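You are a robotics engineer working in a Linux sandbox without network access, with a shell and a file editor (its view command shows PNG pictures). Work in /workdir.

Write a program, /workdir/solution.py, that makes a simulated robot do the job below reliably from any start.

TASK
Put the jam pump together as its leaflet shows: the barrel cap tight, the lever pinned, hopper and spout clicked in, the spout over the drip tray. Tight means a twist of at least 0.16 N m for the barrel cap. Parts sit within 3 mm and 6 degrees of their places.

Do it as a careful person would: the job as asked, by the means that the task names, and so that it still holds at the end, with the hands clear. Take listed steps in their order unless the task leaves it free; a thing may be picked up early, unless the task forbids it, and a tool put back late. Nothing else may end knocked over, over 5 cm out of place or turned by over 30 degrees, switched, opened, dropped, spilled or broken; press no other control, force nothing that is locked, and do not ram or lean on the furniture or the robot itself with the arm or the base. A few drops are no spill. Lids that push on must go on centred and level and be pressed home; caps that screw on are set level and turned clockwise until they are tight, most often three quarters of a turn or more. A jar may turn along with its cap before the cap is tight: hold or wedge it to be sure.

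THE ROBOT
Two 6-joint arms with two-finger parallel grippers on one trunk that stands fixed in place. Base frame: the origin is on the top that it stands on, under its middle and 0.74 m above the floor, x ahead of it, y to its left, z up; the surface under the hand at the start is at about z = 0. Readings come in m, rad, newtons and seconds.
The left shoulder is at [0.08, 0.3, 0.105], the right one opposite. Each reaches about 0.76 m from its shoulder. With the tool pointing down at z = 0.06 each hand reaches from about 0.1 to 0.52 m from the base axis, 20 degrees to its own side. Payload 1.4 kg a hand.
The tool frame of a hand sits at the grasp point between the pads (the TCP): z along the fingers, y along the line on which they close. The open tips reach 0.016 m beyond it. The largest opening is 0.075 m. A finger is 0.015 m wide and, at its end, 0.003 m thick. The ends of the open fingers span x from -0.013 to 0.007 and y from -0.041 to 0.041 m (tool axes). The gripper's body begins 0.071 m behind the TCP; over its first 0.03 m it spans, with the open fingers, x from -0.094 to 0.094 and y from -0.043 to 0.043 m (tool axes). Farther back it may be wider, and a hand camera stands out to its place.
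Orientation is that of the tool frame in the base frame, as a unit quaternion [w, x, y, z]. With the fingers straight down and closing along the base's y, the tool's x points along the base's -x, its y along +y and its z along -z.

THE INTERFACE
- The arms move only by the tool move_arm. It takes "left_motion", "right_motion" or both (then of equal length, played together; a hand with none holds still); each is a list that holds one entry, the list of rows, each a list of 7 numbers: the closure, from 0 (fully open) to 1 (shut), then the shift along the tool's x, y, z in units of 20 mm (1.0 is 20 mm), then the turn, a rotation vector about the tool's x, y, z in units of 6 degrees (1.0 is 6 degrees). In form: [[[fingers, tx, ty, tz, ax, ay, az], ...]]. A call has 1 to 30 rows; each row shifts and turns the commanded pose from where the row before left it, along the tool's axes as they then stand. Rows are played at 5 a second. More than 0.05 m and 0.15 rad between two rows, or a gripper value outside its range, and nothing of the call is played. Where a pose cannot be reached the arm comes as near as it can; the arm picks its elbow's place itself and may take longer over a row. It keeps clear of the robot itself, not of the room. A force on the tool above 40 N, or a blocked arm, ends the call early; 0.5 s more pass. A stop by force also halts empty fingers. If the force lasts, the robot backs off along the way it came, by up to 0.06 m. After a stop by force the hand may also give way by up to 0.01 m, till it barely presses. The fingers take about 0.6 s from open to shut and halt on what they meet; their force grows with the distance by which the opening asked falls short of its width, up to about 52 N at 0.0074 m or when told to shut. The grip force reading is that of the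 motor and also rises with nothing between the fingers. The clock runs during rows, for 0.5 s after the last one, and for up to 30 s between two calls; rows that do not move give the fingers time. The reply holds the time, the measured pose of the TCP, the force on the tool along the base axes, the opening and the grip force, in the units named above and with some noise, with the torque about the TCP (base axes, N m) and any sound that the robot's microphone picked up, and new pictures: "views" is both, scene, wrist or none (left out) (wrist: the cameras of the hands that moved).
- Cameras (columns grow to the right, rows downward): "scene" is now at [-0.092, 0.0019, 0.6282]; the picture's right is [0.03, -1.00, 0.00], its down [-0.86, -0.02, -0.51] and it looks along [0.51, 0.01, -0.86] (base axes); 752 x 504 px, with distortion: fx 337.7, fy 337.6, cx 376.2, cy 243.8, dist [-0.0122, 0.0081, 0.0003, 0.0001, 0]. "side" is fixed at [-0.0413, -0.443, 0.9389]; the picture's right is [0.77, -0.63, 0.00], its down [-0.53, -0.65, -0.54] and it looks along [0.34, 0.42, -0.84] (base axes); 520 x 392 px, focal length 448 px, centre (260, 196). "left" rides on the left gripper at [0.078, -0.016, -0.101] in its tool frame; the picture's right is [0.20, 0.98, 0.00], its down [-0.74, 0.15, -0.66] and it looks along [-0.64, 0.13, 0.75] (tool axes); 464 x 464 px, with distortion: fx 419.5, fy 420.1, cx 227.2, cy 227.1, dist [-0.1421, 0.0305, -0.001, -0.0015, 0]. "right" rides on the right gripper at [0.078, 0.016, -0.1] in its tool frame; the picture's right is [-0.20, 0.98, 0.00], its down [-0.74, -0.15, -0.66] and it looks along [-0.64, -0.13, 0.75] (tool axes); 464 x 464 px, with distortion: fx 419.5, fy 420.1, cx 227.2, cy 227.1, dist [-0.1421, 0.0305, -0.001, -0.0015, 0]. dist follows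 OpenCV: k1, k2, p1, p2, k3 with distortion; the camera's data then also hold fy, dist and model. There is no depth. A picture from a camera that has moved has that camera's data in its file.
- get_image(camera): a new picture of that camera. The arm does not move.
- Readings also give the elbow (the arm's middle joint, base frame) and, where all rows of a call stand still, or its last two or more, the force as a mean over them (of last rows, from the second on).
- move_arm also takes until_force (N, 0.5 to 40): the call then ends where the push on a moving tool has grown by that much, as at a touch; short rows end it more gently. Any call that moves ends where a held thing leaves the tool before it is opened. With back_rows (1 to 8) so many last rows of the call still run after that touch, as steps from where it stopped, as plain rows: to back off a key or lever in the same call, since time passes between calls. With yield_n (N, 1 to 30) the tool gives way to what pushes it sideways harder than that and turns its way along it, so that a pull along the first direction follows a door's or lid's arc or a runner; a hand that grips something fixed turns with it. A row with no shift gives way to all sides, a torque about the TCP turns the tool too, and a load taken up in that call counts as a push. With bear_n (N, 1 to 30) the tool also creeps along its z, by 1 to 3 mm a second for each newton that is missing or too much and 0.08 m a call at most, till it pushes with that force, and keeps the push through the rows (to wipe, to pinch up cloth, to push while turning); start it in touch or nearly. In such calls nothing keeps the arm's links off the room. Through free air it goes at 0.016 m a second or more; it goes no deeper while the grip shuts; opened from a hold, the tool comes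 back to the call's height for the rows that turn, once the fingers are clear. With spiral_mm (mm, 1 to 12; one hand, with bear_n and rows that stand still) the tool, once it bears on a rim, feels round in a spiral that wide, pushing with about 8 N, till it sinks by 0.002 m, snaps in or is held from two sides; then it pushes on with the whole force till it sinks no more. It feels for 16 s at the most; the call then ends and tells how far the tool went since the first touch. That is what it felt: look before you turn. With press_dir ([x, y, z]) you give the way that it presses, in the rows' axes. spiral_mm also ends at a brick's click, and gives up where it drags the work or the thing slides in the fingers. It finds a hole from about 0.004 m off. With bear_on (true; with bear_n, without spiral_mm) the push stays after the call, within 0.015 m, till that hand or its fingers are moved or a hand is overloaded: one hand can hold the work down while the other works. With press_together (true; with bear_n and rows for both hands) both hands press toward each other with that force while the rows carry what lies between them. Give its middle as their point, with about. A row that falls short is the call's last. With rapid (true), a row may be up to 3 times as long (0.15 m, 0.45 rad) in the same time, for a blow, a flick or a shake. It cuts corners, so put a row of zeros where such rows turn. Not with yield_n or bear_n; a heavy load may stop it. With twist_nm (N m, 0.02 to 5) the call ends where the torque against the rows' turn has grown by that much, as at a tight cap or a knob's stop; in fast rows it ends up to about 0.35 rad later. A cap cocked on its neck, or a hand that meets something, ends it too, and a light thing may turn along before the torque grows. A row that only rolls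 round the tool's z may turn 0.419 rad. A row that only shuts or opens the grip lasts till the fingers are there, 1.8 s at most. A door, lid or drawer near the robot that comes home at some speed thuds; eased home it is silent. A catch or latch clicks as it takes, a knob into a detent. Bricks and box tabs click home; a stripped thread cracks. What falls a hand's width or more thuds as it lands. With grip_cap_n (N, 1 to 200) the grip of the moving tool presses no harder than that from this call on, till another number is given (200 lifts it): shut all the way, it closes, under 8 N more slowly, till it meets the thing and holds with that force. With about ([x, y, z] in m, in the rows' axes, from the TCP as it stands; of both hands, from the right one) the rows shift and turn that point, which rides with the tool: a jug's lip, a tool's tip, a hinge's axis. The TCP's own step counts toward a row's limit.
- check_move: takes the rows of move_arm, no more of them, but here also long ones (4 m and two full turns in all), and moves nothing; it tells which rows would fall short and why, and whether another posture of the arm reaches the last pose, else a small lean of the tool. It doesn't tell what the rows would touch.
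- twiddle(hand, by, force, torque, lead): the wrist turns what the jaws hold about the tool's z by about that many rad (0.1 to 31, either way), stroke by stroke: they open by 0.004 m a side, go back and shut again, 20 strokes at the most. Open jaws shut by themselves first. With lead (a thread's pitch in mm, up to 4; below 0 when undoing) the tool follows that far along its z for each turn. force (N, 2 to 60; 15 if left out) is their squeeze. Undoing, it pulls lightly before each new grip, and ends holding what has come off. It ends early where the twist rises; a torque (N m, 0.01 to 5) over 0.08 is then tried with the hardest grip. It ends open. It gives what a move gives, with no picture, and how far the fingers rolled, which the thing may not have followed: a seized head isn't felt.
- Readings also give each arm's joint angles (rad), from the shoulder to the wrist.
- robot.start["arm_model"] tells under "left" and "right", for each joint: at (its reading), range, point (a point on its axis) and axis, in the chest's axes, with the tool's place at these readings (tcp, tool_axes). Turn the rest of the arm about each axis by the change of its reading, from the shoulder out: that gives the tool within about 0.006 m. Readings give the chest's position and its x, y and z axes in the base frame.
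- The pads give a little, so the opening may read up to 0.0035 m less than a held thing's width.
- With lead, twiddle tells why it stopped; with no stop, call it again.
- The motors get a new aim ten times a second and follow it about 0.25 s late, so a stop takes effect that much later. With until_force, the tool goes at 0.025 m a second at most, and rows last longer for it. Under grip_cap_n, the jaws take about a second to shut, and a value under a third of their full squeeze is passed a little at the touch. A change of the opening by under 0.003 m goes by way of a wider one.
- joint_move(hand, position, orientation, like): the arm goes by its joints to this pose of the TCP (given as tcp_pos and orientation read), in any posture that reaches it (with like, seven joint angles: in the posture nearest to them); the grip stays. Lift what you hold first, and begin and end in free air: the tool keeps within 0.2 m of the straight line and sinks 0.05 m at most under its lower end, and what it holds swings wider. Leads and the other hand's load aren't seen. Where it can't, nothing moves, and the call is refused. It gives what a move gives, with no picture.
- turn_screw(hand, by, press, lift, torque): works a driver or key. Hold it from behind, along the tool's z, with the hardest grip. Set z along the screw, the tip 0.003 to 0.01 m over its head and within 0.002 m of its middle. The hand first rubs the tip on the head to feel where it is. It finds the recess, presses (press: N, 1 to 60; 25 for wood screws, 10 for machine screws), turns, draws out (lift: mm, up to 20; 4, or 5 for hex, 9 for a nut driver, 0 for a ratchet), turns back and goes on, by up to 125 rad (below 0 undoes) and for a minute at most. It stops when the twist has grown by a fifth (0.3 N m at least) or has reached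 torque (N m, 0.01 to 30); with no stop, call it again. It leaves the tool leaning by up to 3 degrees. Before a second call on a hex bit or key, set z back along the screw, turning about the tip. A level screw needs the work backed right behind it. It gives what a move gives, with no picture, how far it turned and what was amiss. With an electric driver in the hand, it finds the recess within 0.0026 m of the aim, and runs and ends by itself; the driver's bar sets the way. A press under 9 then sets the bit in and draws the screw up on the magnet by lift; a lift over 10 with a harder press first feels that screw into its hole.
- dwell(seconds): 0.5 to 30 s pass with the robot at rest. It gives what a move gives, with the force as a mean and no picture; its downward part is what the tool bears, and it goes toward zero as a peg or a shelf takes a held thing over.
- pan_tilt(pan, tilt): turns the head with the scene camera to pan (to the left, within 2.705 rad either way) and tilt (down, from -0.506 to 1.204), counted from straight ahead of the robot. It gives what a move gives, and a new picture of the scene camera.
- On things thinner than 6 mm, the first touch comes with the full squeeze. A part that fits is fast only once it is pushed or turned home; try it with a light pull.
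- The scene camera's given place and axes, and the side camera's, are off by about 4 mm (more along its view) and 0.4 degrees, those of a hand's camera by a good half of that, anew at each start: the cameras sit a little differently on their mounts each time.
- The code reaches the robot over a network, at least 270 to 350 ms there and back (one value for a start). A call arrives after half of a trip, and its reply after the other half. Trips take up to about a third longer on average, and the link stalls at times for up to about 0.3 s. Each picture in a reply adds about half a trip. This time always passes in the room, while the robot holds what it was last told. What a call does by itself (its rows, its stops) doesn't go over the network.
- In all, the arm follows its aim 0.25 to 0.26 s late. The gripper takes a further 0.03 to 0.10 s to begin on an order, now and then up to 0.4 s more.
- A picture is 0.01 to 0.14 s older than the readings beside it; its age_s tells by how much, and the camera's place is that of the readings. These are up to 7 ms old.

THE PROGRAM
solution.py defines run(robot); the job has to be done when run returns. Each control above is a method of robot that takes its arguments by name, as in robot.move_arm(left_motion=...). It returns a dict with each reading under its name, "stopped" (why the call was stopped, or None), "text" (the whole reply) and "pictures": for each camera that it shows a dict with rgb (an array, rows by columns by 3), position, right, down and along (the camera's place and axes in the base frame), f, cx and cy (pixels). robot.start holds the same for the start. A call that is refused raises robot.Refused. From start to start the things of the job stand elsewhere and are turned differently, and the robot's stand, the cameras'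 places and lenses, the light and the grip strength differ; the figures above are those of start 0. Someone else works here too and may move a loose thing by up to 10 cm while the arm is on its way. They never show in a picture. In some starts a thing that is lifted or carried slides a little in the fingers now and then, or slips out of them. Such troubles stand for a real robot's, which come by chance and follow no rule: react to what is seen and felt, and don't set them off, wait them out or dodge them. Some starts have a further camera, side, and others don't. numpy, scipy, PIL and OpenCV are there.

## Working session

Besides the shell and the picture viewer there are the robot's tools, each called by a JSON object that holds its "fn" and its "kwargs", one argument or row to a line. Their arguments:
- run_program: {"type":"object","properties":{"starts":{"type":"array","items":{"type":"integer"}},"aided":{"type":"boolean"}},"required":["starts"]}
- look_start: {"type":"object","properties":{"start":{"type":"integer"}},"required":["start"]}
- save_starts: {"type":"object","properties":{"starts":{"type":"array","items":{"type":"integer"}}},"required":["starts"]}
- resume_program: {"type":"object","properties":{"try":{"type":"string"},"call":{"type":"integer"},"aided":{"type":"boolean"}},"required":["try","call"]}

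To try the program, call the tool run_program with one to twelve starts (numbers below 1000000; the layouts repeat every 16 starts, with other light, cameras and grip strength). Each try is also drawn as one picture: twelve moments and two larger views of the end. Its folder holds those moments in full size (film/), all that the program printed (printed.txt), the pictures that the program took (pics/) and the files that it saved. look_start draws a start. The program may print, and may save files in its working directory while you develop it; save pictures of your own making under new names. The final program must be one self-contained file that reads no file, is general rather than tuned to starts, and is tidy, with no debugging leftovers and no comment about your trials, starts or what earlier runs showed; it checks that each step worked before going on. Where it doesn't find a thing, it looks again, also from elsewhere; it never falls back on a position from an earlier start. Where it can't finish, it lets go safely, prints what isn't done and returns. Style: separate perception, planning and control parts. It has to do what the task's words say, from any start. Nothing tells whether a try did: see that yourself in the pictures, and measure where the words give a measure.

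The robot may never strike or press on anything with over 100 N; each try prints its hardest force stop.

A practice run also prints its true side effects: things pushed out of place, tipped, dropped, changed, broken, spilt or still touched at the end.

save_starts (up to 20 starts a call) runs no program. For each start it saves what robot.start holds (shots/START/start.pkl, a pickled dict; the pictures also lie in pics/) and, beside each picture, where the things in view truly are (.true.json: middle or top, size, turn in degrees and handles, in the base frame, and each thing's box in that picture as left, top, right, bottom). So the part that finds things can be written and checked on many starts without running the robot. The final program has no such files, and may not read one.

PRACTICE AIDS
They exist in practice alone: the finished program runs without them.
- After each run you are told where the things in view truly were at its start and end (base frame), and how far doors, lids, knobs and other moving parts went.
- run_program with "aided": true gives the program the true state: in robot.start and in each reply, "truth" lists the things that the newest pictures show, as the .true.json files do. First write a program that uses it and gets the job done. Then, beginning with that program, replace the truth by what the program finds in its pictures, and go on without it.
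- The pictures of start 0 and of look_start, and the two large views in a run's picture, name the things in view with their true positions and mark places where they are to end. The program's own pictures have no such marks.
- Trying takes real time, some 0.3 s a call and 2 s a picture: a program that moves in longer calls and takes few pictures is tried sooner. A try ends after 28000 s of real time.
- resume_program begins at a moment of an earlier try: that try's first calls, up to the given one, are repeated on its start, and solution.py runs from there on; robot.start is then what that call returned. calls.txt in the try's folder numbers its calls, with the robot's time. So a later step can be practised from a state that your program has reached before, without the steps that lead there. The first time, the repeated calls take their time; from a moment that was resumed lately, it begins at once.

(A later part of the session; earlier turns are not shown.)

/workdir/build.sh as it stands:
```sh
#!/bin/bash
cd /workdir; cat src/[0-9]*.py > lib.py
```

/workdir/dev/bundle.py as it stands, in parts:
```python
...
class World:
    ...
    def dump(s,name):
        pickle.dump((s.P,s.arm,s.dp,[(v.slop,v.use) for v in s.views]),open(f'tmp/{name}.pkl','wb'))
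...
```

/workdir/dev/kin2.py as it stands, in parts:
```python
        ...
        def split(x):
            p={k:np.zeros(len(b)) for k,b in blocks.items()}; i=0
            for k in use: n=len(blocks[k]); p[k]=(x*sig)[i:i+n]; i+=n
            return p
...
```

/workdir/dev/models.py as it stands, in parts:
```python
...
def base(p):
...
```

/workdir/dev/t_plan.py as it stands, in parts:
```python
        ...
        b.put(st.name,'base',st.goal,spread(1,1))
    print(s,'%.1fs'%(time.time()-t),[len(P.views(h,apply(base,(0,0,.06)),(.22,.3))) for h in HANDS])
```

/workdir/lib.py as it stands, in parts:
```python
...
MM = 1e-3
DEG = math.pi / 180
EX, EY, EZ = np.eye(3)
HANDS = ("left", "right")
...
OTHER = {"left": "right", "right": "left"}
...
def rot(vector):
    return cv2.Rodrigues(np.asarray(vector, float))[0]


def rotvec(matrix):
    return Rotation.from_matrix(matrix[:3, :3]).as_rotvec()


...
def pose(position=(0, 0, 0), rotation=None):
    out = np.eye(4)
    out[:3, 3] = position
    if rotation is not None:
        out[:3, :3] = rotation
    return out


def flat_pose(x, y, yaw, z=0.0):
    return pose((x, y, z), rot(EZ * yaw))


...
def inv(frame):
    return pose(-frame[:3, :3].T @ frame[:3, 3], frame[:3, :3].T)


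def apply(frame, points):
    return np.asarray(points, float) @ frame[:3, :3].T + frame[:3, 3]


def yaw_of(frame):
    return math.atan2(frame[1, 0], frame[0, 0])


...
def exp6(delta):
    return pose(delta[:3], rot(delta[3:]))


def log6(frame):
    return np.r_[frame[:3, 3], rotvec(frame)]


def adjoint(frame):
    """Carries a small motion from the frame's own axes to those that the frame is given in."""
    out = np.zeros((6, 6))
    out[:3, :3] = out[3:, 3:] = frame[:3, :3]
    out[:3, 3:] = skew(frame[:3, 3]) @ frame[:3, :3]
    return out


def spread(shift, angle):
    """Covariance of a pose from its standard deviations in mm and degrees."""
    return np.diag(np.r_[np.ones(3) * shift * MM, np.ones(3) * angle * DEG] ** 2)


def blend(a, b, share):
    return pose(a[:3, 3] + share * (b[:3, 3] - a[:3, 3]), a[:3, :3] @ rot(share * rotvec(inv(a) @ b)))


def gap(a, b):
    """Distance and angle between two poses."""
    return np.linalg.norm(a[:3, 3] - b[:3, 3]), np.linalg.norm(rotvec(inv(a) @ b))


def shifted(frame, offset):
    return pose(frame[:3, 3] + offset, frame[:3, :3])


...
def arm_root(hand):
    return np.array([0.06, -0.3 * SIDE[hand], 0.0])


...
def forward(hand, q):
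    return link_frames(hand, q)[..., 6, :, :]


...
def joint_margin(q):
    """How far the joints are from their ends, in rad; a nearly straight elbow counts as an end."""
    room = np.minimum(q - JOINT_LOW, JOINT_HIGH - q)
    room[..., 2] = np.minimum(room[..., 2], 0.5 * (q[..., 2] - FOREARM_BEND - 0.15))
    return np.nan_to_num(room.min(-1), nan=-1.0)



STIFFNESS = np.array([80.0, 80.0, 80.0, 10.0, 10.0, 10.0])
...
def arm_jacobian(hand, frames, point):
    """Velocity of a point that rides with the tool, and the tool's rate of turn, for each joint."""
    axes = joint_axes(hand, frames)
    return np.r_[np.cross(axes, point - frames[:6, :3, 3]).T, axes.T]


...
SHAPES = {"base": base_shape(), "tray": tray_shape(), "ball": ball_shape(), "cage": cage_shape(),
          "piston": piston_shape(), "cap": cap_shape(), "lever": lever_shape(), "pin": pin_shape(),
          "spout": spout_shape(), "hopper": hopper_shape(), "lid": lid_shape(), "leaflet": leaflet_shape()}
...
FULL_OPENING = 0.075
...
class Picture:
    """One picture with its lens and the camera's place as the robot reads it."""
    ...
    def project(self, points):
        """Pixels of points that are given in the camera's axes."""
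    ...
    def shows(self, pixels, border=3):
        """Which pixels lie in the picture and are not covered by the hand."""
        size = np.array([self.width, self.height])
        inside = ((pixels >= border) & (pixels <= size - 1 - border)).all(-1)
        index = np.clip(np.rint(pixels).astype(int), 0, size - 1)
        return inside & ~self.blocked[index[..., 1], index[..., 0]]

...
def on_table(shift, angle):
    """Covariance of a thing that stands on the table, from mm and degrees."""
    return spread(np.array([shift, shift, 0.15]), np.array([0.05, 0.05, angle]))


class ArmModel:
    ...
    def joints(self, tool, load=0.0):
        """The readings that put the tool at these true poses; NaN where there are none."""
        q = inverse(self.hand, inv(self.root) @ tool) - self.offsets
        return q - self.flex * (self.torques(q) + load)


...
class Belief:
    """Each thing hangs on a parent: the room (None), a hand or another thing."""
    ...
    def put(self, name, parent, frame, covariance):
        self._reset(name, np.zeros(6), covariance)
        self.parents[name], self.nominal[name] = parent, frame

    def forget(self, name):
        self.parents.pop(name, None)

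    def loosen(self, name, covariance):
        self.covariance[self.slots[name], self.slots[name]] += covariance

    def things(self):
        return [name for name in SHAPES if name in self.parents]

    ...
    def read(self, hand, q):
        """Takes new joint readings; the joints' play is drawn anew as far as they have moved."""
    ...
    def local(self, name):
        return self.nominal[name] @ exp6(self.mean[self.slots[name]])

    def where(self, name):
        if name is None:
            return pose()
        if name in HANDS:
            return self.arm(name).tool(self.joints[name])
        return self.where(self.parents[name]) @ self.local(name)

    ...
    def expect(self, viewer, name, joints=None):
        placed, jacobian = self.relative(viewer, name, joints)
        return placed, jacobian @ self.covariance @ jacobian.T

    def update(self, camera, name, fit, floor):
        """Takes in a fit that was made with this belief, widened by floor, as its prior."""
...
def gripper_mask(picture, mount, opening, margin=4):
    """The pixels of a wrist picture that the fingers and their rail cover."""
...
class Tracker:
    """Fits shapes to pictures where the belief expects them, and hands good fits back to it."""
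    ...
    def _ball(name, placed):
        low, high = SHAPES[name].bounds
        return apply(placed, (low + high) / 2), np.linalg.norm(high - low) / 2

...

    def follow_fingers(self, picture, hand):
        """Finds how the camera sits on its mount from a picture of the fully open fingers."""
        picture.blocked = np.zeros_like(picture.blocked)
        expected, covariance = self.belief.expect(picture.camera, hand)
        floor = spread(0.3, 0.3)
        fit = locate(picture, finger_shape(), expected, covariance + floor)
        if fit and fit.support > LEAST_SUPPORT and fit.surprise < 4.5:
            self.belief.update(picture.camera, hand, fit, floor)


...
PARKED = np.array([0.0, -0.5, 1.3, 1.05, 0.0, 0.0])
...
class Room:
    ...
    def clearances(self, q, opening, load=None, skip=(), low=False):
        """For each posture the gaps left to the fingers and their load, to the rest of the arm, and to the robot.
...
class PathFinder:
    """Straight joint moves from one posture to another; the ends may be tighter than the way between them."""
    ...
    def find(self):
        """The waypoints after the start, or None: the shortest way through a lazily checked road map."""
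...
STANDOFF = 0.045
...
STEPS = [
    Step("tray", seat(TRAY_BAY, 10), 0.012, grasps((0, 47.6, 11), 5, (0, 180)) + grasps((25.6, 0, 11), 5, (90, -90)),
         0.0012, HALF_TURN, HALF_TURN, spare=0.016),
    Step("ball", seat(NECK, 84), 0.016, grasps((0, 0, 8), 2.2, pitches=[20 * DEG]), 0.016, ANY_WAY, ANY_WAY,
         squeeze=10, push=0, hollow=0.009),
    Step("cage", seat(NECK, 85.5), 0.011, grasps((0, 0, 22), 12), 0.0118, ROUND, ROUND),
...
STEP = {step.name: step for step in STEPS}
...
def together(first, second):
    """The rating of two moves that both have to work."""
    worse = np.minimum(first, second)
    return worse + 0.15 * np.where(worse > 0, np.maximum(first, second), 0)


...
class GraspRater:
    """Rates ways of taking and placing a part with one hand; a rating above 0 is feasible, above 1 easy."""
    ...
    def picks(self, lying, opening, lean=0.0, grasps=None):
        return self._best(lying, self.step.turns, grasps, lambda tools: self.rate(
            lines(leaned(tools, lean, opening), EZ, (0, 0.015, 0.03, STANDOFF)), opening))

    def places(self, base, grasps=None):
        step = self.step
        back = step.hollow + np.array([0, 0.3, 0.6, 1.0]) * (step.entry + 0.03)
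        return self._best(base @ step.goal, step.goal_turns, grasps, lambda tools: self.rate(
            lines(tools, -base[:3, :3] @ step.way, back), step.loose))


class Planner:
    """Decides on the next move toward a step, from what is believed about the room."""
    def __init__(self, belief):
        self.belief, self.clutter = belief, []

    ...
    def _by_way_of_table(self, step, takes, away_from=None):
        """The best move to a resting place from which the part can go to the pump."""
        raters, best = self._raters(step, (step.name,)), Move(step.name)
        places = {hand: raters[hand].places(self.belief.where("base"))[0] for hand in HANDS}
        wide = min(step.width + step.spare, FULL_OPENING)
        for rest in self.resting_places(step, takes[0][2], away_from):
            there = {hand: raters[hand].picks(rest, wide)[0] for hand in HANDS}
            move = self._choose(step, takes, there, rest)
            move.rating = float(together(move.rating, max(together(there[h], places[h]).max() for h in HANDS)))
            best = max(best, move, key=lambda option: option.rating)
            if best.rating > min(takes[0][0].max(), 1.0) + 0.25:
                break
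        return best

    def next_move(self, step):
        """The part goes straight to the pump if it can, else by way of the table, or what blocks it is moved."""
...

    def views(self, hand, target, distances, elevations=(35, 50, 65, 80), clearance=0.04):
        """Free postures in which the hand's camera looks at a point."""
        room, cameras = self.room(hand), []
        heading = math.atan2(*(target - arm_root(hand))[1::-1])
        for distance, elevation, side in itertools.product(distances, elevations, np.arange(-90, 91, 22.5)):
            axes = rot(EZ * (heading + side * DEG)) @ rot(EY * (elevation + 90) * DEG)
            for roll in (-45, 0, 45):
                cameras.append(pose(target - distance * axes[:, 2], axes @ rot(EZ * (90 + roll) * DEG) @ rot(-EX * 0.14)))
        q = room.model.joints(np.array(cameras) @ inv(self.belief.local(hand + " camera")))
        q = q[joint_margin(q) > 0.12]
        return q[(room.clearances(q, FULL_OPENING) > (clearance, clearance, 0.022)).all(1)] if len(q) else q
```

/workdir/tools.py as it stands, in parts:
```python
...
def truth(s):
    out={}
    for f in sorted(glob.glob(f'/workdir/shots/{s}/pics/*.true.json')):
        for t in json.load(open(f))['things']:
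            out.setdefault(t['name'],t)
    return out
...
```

```bash
cd /workdir && python - <<'E'
s=open('src/44_planner.py').read()
s=s.replace("worse + 0.15 * np.where","worse + 0.08 * np.where").replace("min(takes[0][0].max(), 1.0) + 0.25","min(takes[0][0].max(), 1.2) + 0.1")
s=s[:s.index('    def views(')]+'''    def views(self, hand, target, nearest, farthest, clearance=0.04, opening=FULL_OPENING):
        """Free postures in which the hand's camera looks at a point from such a distance."""
        room, cameras = self.room(hand), []
        heading = math.atan2(*(target - arm_root(hand))[1::-1])
        for distance, elevation, side, roll, nod in self.random.uniform(
                (nearest, 0.3, -1.8, -1.2, 0.0), (farthest, 1.5, 1.8, 1.2, 0.25), (1500, 5)):
            axes = rot(EZ * (heading + side)) @ rot(EY * (elevation + math.pi / 2))
            cameras.append(pose(target - distance * axes[:, 2], axes @ rot(EZ * (math.pi / 2 + roll)) @ rot(-EX * nod)))
        q = room.model.joints(np.array(cameras) @ inv(self.belief.local(hand + " camera")))
        q = q[joint_margin(q) > 0.12]
        return q[(room.clearances(q, opening) > (clearance, clearance, 0.022)).all(1)] if len(q) else q


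'''
s=s.replace("self.belief, self.clutter = belief, []","self.belief, self.clutter, self.random = belief, [], np.random.default_rng(0)")
open('src/44_planner.py','w').write(s)
s=open('dev/t_plan.py').read()
s=s.replace("(.22,.3))","0.2,.33)")
open('dev/t_plan.py','w').write(s)
E
cat > src/50_arms.py <<'E'
# ======================================================================================
# Control, part 1: moving the soft arms
# ======================================================================================

ROW_SHIFT, ROW_TURN, MOST_ROWS = 0.02, 6 * DEG, 30
PLAY = np.array([0.17, 0.25, 0.35, 0.2, 0.2, 0.18]) * DEG


class Trouble(Exception):
    """A move did not go as planned; the step is begun again from a fresh look."""


def joints_of(reply, hand):
    return np.delete(reply[hand + "_joint angles"], 2) - np.array([0, 0, 0, 0, math.pi / 2, 0])


def eased(count):
    """Shares of a way that start and end gently."""
    share = np.arange(1, count + 1) / count
    return share - 0.7 * np.sin(2 * math.pi * share) / (2 * math.pi)


class Lag:
    """Learns by how much each joint stays behind its aim: a sag, and a play that depends on the direction."""

    def __init__(self):
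        self.mean = np.c_[np.zeros(6), PLAY]
        self.covariance = np.array([np.diag([0.1 * DEG, 0.3 * play]) ** 2 for play in PLAY])

    def lead(self, direction):
        return self.mean[:, 0] + self.mean[:, 1] * direction

    def unsettle(self, amount):
        self.covariance[:, 0, 0] += amount ** 2

    def learn(self, direction, behind):
        for joint in np.flatnonzero(direction):
            row = np.array([1.0, direction[joint]])
            cross = self.covariance[joint] @ row
            gain = cross / (row @ cross + (0.06 * DEG) ** 2)
            self.mean[joint] += gain * np.clip(behind[joint] - row @ self.mean[joint], -DEG, DEG)
            self.covariance[joint] -= np.outer(gain, cross)
        self.mean[:, 1] = np.clip(self.mean[:, 1], 0.2 * PLAY, 2.5 * PLAY)
        self.covariance += np.diag([0.03 * DEG, 0.01 * DEG]) ** 2


class Arm:
    """One arm: keeps track of the commanded pose and turns joint aims into rows."""

    def __init__(self, link, hand):
        self.link, self.belief, self.hand = link, link.belief, hand
        self.aim, self.closure, self.lag = self.q.copy(), 0.0, Lag()

    @property
    def q(self):
        return self.belief.joints[self.hand]

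    @property
    def model(self):
        return self.belief.arm(self.hand)

    @property
    def tool(self):
        return self.belief.where(self.hand)

    @property
    def width(self):
        return self.link.reply[self.hand + "_width"]

    def _steps(self, aims):
        poses = forward(self.hand, np.array([self.aim, *aims]))
        return np.array([log6(inv(a) @ b) for a, b in zip(poses, poses[1:])])

    def play(self, aims, **options):
        """Plays one row for each aim; returns why it stopped early, or None."""
        for first in range(0, len(aims), MOST_ROWS):
            part = aims[first:first + MOST_ROWS]
            steps = self._steps(part) / np.repeat([ROW_SHIFT, ROW_TURN], 3)
            rows = [[self.closure, *map(float, step)] for step in steps]
            reply = self.link.call("move_arm", **{self.hand + "_motion": [rows]}, **options)
            self.aim = part[-1].copy()
            if reply["stopped"] or "out of reach" in reply["text"]:
                self.aim = self.q.copy()
                return reply["stopped"] or "out of reach"
        return None

    def move(self, aims):
        """Plays the aims, with further rows where they lie too far apart."""
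        steps, fine = self._steps(aims), []
        for a, b, step in zip([self.aim, *aims], aims, steps):
            count = 1 + int(max(np.linalg.norm(step[:3]) / 0.045, np.linalg.norm(step[3:]) / 0.135))
            fine += list(np.linspace(a, b, count + 1)[1:])
        stop = self.play(fine)
        if stop:
            raise Trouble(f"the {self.hand} arm was stopped: {stop}")

    def follow(self, waypoints):
        for goal in waypoints:
            steps = self._steps(np.linspace(self.aim, goal, 11)[1:])
            size = np.maximum(np.linalg.norm(steps[:, :3], axis=1) / 0.026, np.linalg.norm(steps[:, 3:], axis=1) / 0.08)
            start, end = self.aim, goal + self.lag.lead(0)
            self.move([start + share * (end - start) for share in eased(int(size.sum()) + 2)])
        self.lag.unsettle(0.08 * DEG)

    def _leads(self, goals):
        """Aims that take the joints through these readings in spite of their play, and each joint's last direction."""
        reached, lead, direction, aims = self.q, self.aim - self.q, np.zeros(6), []
        lead = np.clip(lead, self.lag.lead(-1), self.lag.lead(1))
        for goal in goals:
            moves = np.abs(goal - reached) > 0.045 * DEG
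            direction = np.where(moves, np.sign(goal - reached), direction)
            reached, lead = np.where(moves, goal, reached), np.where(moves, self.lag.lead(direction), lead)
            aims.append(reached + lead)
        return aims, direction

    def _joints(self, tools, load=0.0):
        q = self.model.joints(np.array(tools), load)
        if joint_margin(q).min() < 0.01:
            raise Trouble(f"the {self.hand} arm does not reach")
        return q

    def glide(self, tool, step=0.008):
        """Moves the tool along a straight line to a true pose, in free air."""
        distance, angle = gap(self.tool, tool)
        shares = eased(1 + int(max(distance / step, angle / 0.04)))
        aims, direction = self._leads(self._joints([blend(self.tool, tool, share) for share in shares]))
        before = self.q
        self.move(aims + aims[-1:])
        self.lag.learn(direction * (np.abs(self.q - before) < 6 * DEG), self.aim - self.q)

    def settle(self, tool, point=np.zeros(3), tolerance=0.45 * MM):
        """Glides till a point, given in the tool frame, is where the pose puts it."""
        for _ in range(5):
            if np.linalg.norm(apply(self.tool, point) - apply(tool, point)) < tolerance and gap(self.tool, tool)[1] < 0.01:
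                return
            self.glide(tool)

    def bear(self, tool, point, force):
        """Aims at a pose while pushing with a force at a point of the tool frame; returns the pose that it gets to."""
        frames = self.model.frames(self.q)
        load = arm_jacobian(self.hand, frames, apply(frames[6], point))[:3].T @ force
        goal = self._joints([tool], -load)[0]
        direction = np.sign(goal - self.q) * (np.abs(goal - self.q) > 0.045 * DEG)
        aim = goal + self.lag.lead(direction) + load / STIFFNESS
        count = 1 + int(np.abs(aim - self.aim).max() / 0.03)
        self.move(list(np.linspace(self.aim, aim, count + 1)[1:]))
        return self.model.tool(self.q, -load)

    def relax(self):
        """Takes the strain out of the arm where it stands."""
        for _ in range(3):
            rest = self.q + self.lag.lead(0)
            if (np.abs(self.aim - rest) < 1.3 * PLAY).all():
                return
            self.move(list(np.linspace(self.aim, rest, 2 + int(np.abs(self.aim - rest).max() / 0.03))[1:]))

    def open(self, width):
        self.closure = float(np.clip(1 - width / FULL_OPENING, 0, 1))
        self.play([self.aim] * 2)
        self.lag.unsettle(0.05 * DEG)

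    def shut(self, force):
        self.closure = 1.0
        self.play([self.aim] * 4, grip_cap_n=float(force))
        self.lag.unsettle(0.3 * DEG)
        return self.width

    def look(self):
        """A picture from the hand's camera, taken at rest, with the fingers masked."""
        self.play([self.aim], views="wrist")
        picture = Picture(self.link.reply["pictures"][self.hand], self.hand + " camera")
        picture.blocked = gripper_mask(picture, self.belief.local(picture.camera), self.width)
        return picture


class Link:
    """Passes calls on to the robot and hands the readings to the belief."""

    def __init__(self, robot, belief):
        self.robot, self.belief, self.clicks = robot, belief, 0
        self._take(robot.start)
        self.arms = {hand: Arm(self, hand) for hand in HANDS}

    def _take(self, reply):
        self.reply = reply
        self.clicks += "click" in reply["text"]
        for hand in HANDS:
            self.belief.read(hand, joints_of(reply, hand))

    def call(self, control, **arguments):
        self._take(getattr(self.robot, control)(**arguments))
        return self.reply


E
cat > src/60_job.py <<'E'
# ======================================================================================
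# Control, part 2: taking, carrying and fitting parts
# ======================================================================================

class Hands:
    """The moves that the job is made of, each guided and checked by the hand's camera."""

    def __init__(self, link, planner):
        self.link, self.arms, self.belief, self.planner = link, link.arms, link.belief, planner
        self.tracker = Tracker(self.belief)

    def held(self, hand):
        return next((name for name in self.belief.things() if self.belief.parents[name] == hand), None)

    def route(self, hand, goal):
        arm, name = self.arms[hand], self.held(hand)
        load = apply(self.belief.local(name), SHAPES[name].cloud) if name else None
        return PathFinder(self.planner.room(hand), arm.q, goal, arm.width, load).find()

    def travel(self, hand, goal):
        waypoints = self.route(hand, goal)
        if waypoints is None:
            raise Trouble(f"the {hand} arm finds no free way")
        self.arms[hand].follow(waypoints)

    def park(self, hand):
        if np.abs(self.arms[hand].q - PARKED).max() > 0.05:
            self.travel(hand, PARKED)

    def reach(self, hand, tool):
        self.park(OTHER[hand])
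        goal = self.arms[hand].model.joints(tool)
        if joint_margin(goal[None])[0] < 0.02:
            raise Trouble(f"the {hand} arm does not reach")
        self.travel(hand, goal)

    def calibrate(self, hand, count=6):
        """Looks at the pump's base from the postures that tell most about the arm's errors."""
        arm, camera = self.arms[hand], hand + " camera"
        self.park(OTHER[hand])
        middle = apply(self.belief.where("base"), (0.02, 0, 0.06))
        views = self.planner.views(hand, middle, 0.2, 0.33, clearance=0.045)
        views = list(views if len(views) > 20 else self.planner.views(hand, middle, 0.3, 0.55, clearance=0.045))[:80]
        scale = np.linalg.inv(spread(0.6, 0.2))
        for _ in range(min(count, len(views))):
            gains = [np.linalg.slogdet(np.eye(6) + scale @ self.belief.expect(camera, "base", {hand: q})[1])[1]
                     - 0.3 * np.abs(q - arm.q).max() for q in views]
            waypoints = self.route(hand, views.pop(int(np.argmax(gains))))
            if waypoints:
                arm.follow(waypoints)
                picture = arm.look()
                self.tracker.follow(picture, "base", least_points=80)
                self.tracker.follow_all(picture, ("base",))

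    def take(self, move):
        """Grasps a part from the table, lifts it and finds how it sits in the fingers."""
        arm, step, belief = self.arms[move.hand], STEP[move.name], self.belief
        arm.open(move.opening)
        self.reach(move.hand, shifted(move.tool(belief.where(move.name)), STANDOFF * EZ))
        belief.loosen(move.name, on_table(3, 0.01 if len(step.turns) > 2 else 3))
        for height in (0.02, 0.0):
            picture = arm.look()
            if not self.tracker.follow(picture, move.name) and height:
                belief.forget(move.name)
                raise Trouble(f"the {move.name} is not where it was")
            self.tracker.follow_all(picture, (move.name,))
            arm.settle(shifted(move.tool(belief.where(move.name)), height * EZ), tolerance=MM)
        offset = log6(inv(arm.tool) @ belief.where(move.name) @ move.turn @ move.grasp)
        width = arm.shut(step.squeeze)
        if not step.width - 0.0045 < width < step.width + 0.003:
            arm.open(move.opening)
            arm.glide(shifted(arm.tool, STANDOFF * EZ))
            raise Trouble(f"the fingers missed the {move.name}")
        sits = exp6(offset * (1, 0, 1, 0, 1, 0)) @ inv(move.grasp)
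        in_tool = adjoint(inv(sits))
        belief.put(move.name, move.hand, sits, in_tool @ spread(np.array([1.2, 0.4, 1.2]), np.array([1, 2, 1.5])) @ in_tool.T)
        arm.glide(shifted(arm.tool, STANDOFF * EZ))
        self.look_at_load(move.hand)

    def look_at_load(self, hand):
        """Takes a picture and finds the held part in it, allowing for a slide in the fingers."""
        name, picture = self.held(hand), self.arms[hand].look()
        in_tool = adjoint(inv(self.belief.local(name)))
        for slide, angle in ((0.2, 0.4), (3, 8)):
            self.belief.loosen(name, in_tool @ spread(np.array([slide, 0.1, slide]), np.array([0.3, angle, 0.3])) @ in_tool.T)
            if self.tracker.follow(picture, name):
                break
        return picture

    def push(self, hand, step, goal, way):
        """Feeds the held part toward its goal till it is there or stuck; returns how far it stays short."""
        arm, force, clicks = self.arms[hand], 0.0, self.link.clicks
        point = apply(self.belief.local(step.name), step.tip)
        short = (apply(goal, point) - apply(arm.tool, point)) @ way
        for _ in range(70):
            stride = min(0.003, short + 0.003)
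            reached = arm.bear(shifted(goal, (stride - short) * way), point, force * way)
            before, short = short, (apply(goal, point) - apply(reached, point)) @ way
            if self.link.clicks > clicks or short < -0.012:
                break
            if before - short < 0.3 * max(stride, MM):
                if force >= step.push:
                    break
                force = min(step.push, force + 2.5)
        arm.relax()
        return (apply(goal, point) - apply(arm.tool, point)) @ way

    def let_go(self, hand, parent, away):
        """Opens the fingers and draws the hand back; the part now hangs on parent."""
        arm, name = self.arms[hand], self.held(hand)
        stays = inv(self.belief.where(parent)) @ self.belief.where(name)
        arm.open(STEP[name].loose)
        self.belief.put(name, parent, stays, spread(1.5, 2))
        arm.glide(shifted(arm.tool, away))

    def lay_down(self, hand, rest):
        """Sets the held part on the table."""
        arm, name = self.arms[hand], self.held(hand)
        step = STEP[name]
        rater = GraspRater(self.planner.room(hand, other_parked=True), step)
        _, turns = rater.picks(rest, step.loose, grasps=[(inv(self.belief.local(name)), 1.0)])
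        self.reach(hand, shifted(rest @ turns[0] @ inv(self.belief.local(name)), STANDOFF * EZ))
        self.look_at_load(hand)
        goal = rest @ turns[0] @ inv(self.belief.local(name))
        arm.settle(shifted(goal, 0.006 * EZ), tolerance=MM)
        self.push(hand, dataclasses.replace(step, push=2.5, tip=apply(self.belief.local(name).T * 0 + inv(self.belief.local(name)), (0, 0, 0))), goal, -EZ)
        self.let_go(hand, None, STANDOFF * EZ)
        self.belief.put(name, None, rest, on_table(4, 0.01 if len(step.turns) > 2 else 5))
        self.tracker.follow(arm.look(), name)

    def line_up(self, hand, step):
        """Brings the held part before its place on the pump; returns the tool's goal and the way in."""
        arm, belief = self.arms[hand], self.belief
        rater = GraspRater(self.planner.room(hand, other_parked=True), step)
        ratings, turns = rater.places(belief.where("base"), [(inv(belief.local(step.name)), 1.0)])

        def goal():
            return belief.where("base") @ step.goal @ turns[0] @ inv(belief.local(step.name))

        way = belief.where("base")[:3, :3] @ step.way
        self.reach(hand, shifted(goal(), -(step.entry + 0.03) * way))
        for _ in range(3):
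            picture = self.look_at_load(hand)
            self.tracker.follow(picture, "base")
            self.tracker.follow_all(picture, ("base", step.name))
            hover, point = shifted(goal(), -step.entry * way), apply(belief.local(step.name), step.tip)
            error = np.linalg.norm(apply(hover, point) - apply(arm.tool, point))
            arm.settle(hover, point)
            if error < 0.7 * MM:
                break
        return goal(), way

    def fit(self, hand, step):
        goal, way = self.line_up(hand, step)
        short = self.push(hand, step, goal, way) if step.push else self.arms[hand].glide(goal)
        self.arms[hand].look()
        self.let_go(hand, "base", (step.entry + 0.03) * (EZ if step.name != "pin" else -way * 0.5))
        picture = self.arms[hand].look()
        self.tracker.follow(picture, "base")
        self.tracker.follow(picture, step.name)
        return short


E
python - <<'E'
s=open('/workdir/src/34_tracking.py').read()
s=s.replace('''    def follow_fingers(''','''    def follow_all(self, picture, but=()):
        """Follows the other things that are well in view and not yet well known."""
        for name in self.belief.things():
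            expected, covariance = self.belief.expect(picture.camera, name)
            middle, _ = self._ball(name, expected)
            if name not in but and 0.05 < middle[2] < 0.45 and picture.shows(picture.project(middle)) \\
                    and np.trace(covariance[:3, :3]) > (0.8 * MM) ** 2:
                self.follow(picture, name, least_points=40, least_support=0.62)

    def follow_fingers(''')
open('/workdir/src/34_tracking.py','w').write(s)
E
cat > dev/hooks.py <<'E'

# ---------------------------------------------------------------- dev only
import pickle, os, time, traceback, copy
np.set_printoptions(linewidth=200,suppress=True,precision=1)
NAME={'jam pump base':'base','drip tray':'tray','valve ball':'ball','valve cage':'cage','pump piston':'piston','barrel cap':'cap','pump lever':'lever','hinge pin':'pin','filling spout':'spout','jam hopper':'hopper','hopper lid':'lid'}
def truepose(t):
    n=t['name']; yaw=t['yaw']*DEG; off=0
    if n in('jam pump base','drip tray'): yaw+=np.pi/2
    if n=='pump lever': yaw+=np.pi/2; off=(.0715,0,0)
    if n=='hinge pin': yaw+=np.pi/2; off=(0,-.0055,0)
    if n=='filling spout': yaw+=np.pi/2; off=(.0255,0,0)
    if n=='leaflet': yaw+=np.pi/2; off=(-.0965,0,0)
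    return flat_pose(*t['centre'][:2],yaw)@pose(off)
class Rec:
    def __init__(s,robot,n=0): s.robot=robot; s.start=robot.start; s.Refused=robot.Refused; s.n=n; s.f=open('rec.pkl','wb'); pickle.dump((0,'start',{},robot.start),s.f); s.truth={}; s.note(robot.start)
    def note(s,r):
        for t in r.get('truth') or []: s.truth[NAME.get(t['name'],t['name'])]=t
    def __getattr__(s,k):
        def f(**a):
            r=getattr(s.robot,k)(**a); s.n+=1; pickle.dump((s.n,k,a,r),s.f); s.f.flush(); s.note(r); DEV['r']=r
            extra=[l for l in r['text'].split('\n') if not l.startswith(('t:','left','right','chest','head','pictures'))]
            if extra or r.get('stopped'): log('   TEXT',r.get('stopped'),' | '.join(extra)[:300])
            return r
        return f
DEV={'log':None,'rec':None,'depth':0}
def log(*a):
    if DEV['log'] is None: DEV['log']=open('log.txt','w')
    print('%4d'%(DEV['rec'].n if DEV['rec'] else 0),*a,file=DEV['log'],flush=True)
def desc(tool,base=np.eye(4)):
    R=base[:3,:3].T@tool[:3,:3]; y=R[:,1]; az=math.atan2(-y[0],y[1]); z=rot(-EZ*az)@R[:,2]
    return '%d/%d%s'%(round(az/DEG),round(math.atan2(z[0],-z[2])/DEG),'' if abs(y[2])<.02 else '/%d'%round(math.asin(y[2])/DEG))
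def p6(F): v=log6(F); return '%s %s'%(v[:3]*1000,v[3:]/DEG)
def wrapm(cls,name):
    def deco(g):
        orig=getattr(cls,name); setattr(cls,name,lambda s,*a,**k: g(orig,s,*a,**k))
    return deco
def centre(b,name):
    lo,hi=SHAPES[name].bounds; return apply(b.where(name),(lo+hi)/2)
@wrapm(Tracker,'follow')
def _(o,s,p,name,*a,**k):
    b=s.belief; e,c=b.expect(p.camera,name); fit0=s.fit; got=[]
    def spy(*x,**y): got.append(fit0(*x,**y)); return got[-1]
    s.fit=spy; t=time.time()
    try: r=o(s,p,name,*a,**k)
    finally: del s.fit
    f=got[0] if got else None; T=DEV['rec'].truth.get(name) if DEV['rec'] else None
    DEV.setdefault('fits',[]).append((DEV['rec'].n if DEV['rec'] else 0,p.camera,name,e,f and f.placed,bool(r)))
    log('     fit',p.camera[0],name,'OK ' if r else 'BAD',f and 'sup %.2f n %d sur %.1f d %s'%(f.support,f.count,f.surprise,p6(inv(e)@f.placed)),'%.1fs'%(time.time()-t),
        'vs truth %s'%((centre(b,name)-T['centre'])*1000) if T else '')
    return r
@wrapm(Arm,'settle')
def _(o,s,tool,point=np.zeros(3),**k):
    n=DEV['rec'].n; o(s,tool,point,**k); log('    settle %d calls'%(DEV['rec'].n-n),(apply(s.tool,point)-apply(tool,point))*1000,'%.2f deg'%(gap(s.tool,tool)[1]/DEG),'sag',(s.lag.mean[:,0]/DEG*10).round(),'play',(s.lag.mean[:,1]/DEG*10).round())
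@wrapm(Arm,'bear')
def _(o,s,tool,point,force):
    r=o(s,tool,point,force); B=s.belief.where('base'); log('    bear F%.1f'%np.linalg.norm(force),'at',apply(inv(B)@r,point)*1000,'off',B[:3,:3].T@(apply(r,point)-apply(tool,point))*1000,'rot',B[:3,:3].T@r[:3,:3]@rotvec(inv(tool)@r)/DEG,'Fread',B[:3,:3].T@DEV['r'][s.hand+'_contact_force'],'w %.1f'%(s.width*1000)); return r
@wrapm(Arm,'shut')
def _(o,s,f):
    r=o(s,f); log('    shut w %.1f F %.1f'%(r*1000,DEV['r'][s.hand+'_grasp_force'])); return r
@wrapm(Hands,'route')
def _(o,s,h,g):
    t=time.time(); r=o(s,h,g); log('    route',h,r and len(r),'%.1fs'%(time.time()-t)); return r
@wrapm(Planner,'next_move')
def _(o,s,st):
    m=o(s,st); log('  MOVE',m.name,'%.2f'%m.rating,m.hand,m.hand and (desc(m.tool(s.belief.where(m.name))),m.grasp[:3,3]*1000),m.rest is not None and (m.rest[:2,3]*1000,round(yaw_of(m.rest)/DEG))); return m
@wrapm(Hands,'line_up')
def _(o,s,h,st):
    r=o(s,h,st); log('   lined up',desc(r[0],s.belief.where('base')),'in hand',p6(s.belief.local(st.name)),'Fread',DEV['r'][h+'_contact_force']); return r
@wrapm(Hands,'push')
def _(o,s,*a):
    r=o(s,*a); log('   pushed, short %.1f'%(r*1000)); return r
E
cat > dev/main1.py <<'E'
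def checkpoint(H,tag):
    L=H.link; robot=L.robot; L.robot=None
    pickle.dump((DEV['rec'].n,{k:v for k,v in vars(H.belief).items()},{h:(a.aim,a.closure,vars(a.lag)) for h,a in L.arms.items()}),open('ck_%s.pkl'%tag,'wb')); L.robot=robot; log('CHECKPOINT',tag)
def run(robot):
    cfg=eval(open('/workdir/dev/cfg.txt').read()); ck=cfg.get('ck') and pickle.load(open('/workdir/runs/%s/ck_%s.pkl'%cfg['ck'],'rb'))
    rec=DEV['rec']=Rec(robot,ck[0] if ck else 0); b=Belief(); L=Link(rec,b); P=Planner(b); H=Hands(L,P); DEV['r']=robot.start
    try:
        if ck:
            vars(b).update(ck[1])
            for h,(aim,cl,lag) in ck[2].items(): L.arms[h].aim,L.arms[h].closure=aim,cl; vars(L.arms[h].lag).update(lag)
        else:
            for h in HANDS: H.tracker.follow_fingers(Picture(robot.start['pictures'][h],h+' camera'),h)
            rng=np.random.default_rng(0)
            for n,t in rec.truth.items():
                if n in SHAPES: b.put(n,None,truepose(t)@flat_pose(*rng.normal(size=2)*.002,0),on_table(4,1.5 if n in('base','leaflet') else 4 if len(STEP[n].turns)<3 else .01))
            if 'leaflet' not in b.parents: b.put('leaflet',None,pose(b.where('base')[:3,3]+[.14,.03,0]),on_table(20,2))
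            for h in HANDS: H.park(h)
            for h in HANDS: H.calibrate(h)
            checkpoint(H,'cal')
        for st in STEPS:
            if st.name not in cfg['steps']: continue
            log('STEP',st.name)
            for k in range(4):
                m=P.next_move(st); H.take(m)
                if m.rest is None: break
                H.lay_down(m.hand,m.rest)
            checkpoint(H,'held_'+st.name)
            H.fit(m.hand,st); log('   now',p6(inv(st.goal)@b.local(st.name)),rec.truth.get(st.name)); checkpoint(H,st.name)
    except Exception: log(traceback.format_exc())
    pickle.dump(DEV.get('fits'),open('fits.pkl','wb'))
E
echo "dict(steps='tray ball cage piston')" > dev/cfg.txt; ./build.sh; cat lib.py dev/hooks.py dev/main1.py > solution.py; python -c "import solution"; python dev/t_plan.py 0 8 15
```

```text
0 lever   1.54 right ('  10/  5', array([-54.,  -0.,  20.])) open 35 (array([109.29,  35.05]), 150)
0 spout   0.60 left ('-114/-20', array([-2., -1., 36.])) open 45 (array([195.78,   0.  ]), 0)
0 1.4s [146, 118]
8 lever   0.25 right (' -40/ 25/9', array([-25.,  -0.,  20.])) open 25 (array([190.71,  24.95]), -30)
8 lever   1.38 right (' -30/  0', array([-55.,   0.,  19.])) open 35 (array([185.05,  60.71]), 60)
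8 1.6s [26, 43]
15 lever   0.85 right (' -69/ 20', array([-51.,  -0.,  20.])) open 35 (array([230.71, -35.05]), -30)
15 spout   0.65 right ('   4/-15', array([-2.,  0., 36.])) open 45 (array([195.78,   0.  ]), 0)
15 1.3s [7, 100]
```

{"fn": "run_program", "kwargs": {
  "starts": [0],
  "aided": true
}}

```text
start 0: the program ran to its end; ended at 422 s after 223 calls; force stops 0; side effects: none; picture: runs/011_start0/film.png
truly, at the start (base frame, m): jam pump base middle [0.371, 0.003, 0.083], turned -85.0 degrees; drip tray middle [0.195, 0.117, 0.009], turned -170.0 degrees; valve ball middle [0.475, 0.181, 0.008], turned -167.0 degrees; valve cage middle [0.21, 0.344, 0.015], turned 125.0 degrees; pump piston middle [0.183, 0.005, 0.04], turned -113.0 degrees; pump lever middle [0.462, -0.309, 0.009], turned 100.0 degrees; hinge pin middle [0.274, -0.15, 0.01], turned -84.0 degrees; hopper lid middle [0.386, 0.327, 0.017], turned -109.0 degrees; barrel cap middle [0.253, -0.271, 0.009], turned 104.0 degrees; filling spout middle [0.123, 0.206, 0.021], turned -39.0 degrees; jam hopper middle [0.348, 0.186, 0.052], turned -81.0 degrees; sliding lid middle [0.364, 0.446, 0.014], turned -90.0 degrees; sliding lid middle [0.264, 0.446, 0.014], turned -90.0 degrees; sliding lid middle [0.364, 0.542, 0.014], turned -90.0 degrees; sliding lid middle [0.264, 0.542, 0.014], turned -90.0 degrees; leaflet middle [0.629, 0.02, 0.133], turned -90.0 degrees
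truly, at the end (base frame, m): jam pump base middle [0.371, 0.003, 0.083], turned -85.0 degrees; drip tray middle [0.307, 0.011, 0.02], turned 95.0 degrees; valve cage middle [0.42, 0.06, 0.093], turned 155.0 degrees; pump piston middle [0.381, -0.048, 0.1], turned -145.0 degrees; pump lever middle [0.462, -0.309, 0.009], turned 100.0 degrees; hinge pin middle [0.274, -0.15, 0.01], turned -84.0 degrees; hopper lid middle [0.386, 0.327, 0.017], turned -109.0 degrees; barrel cap middle [0.253, -0.271, 0.009], turned 104.0 degrees; filling spout middle [0.123, 0.206, 0.021], turned -39.0 degrees; jam hopper middle [0.348, 0.186, 0.052], turned -81.0 degrees; leaflet middle [0.629, 0.02, 0.133], turned -90.0 degrees
```

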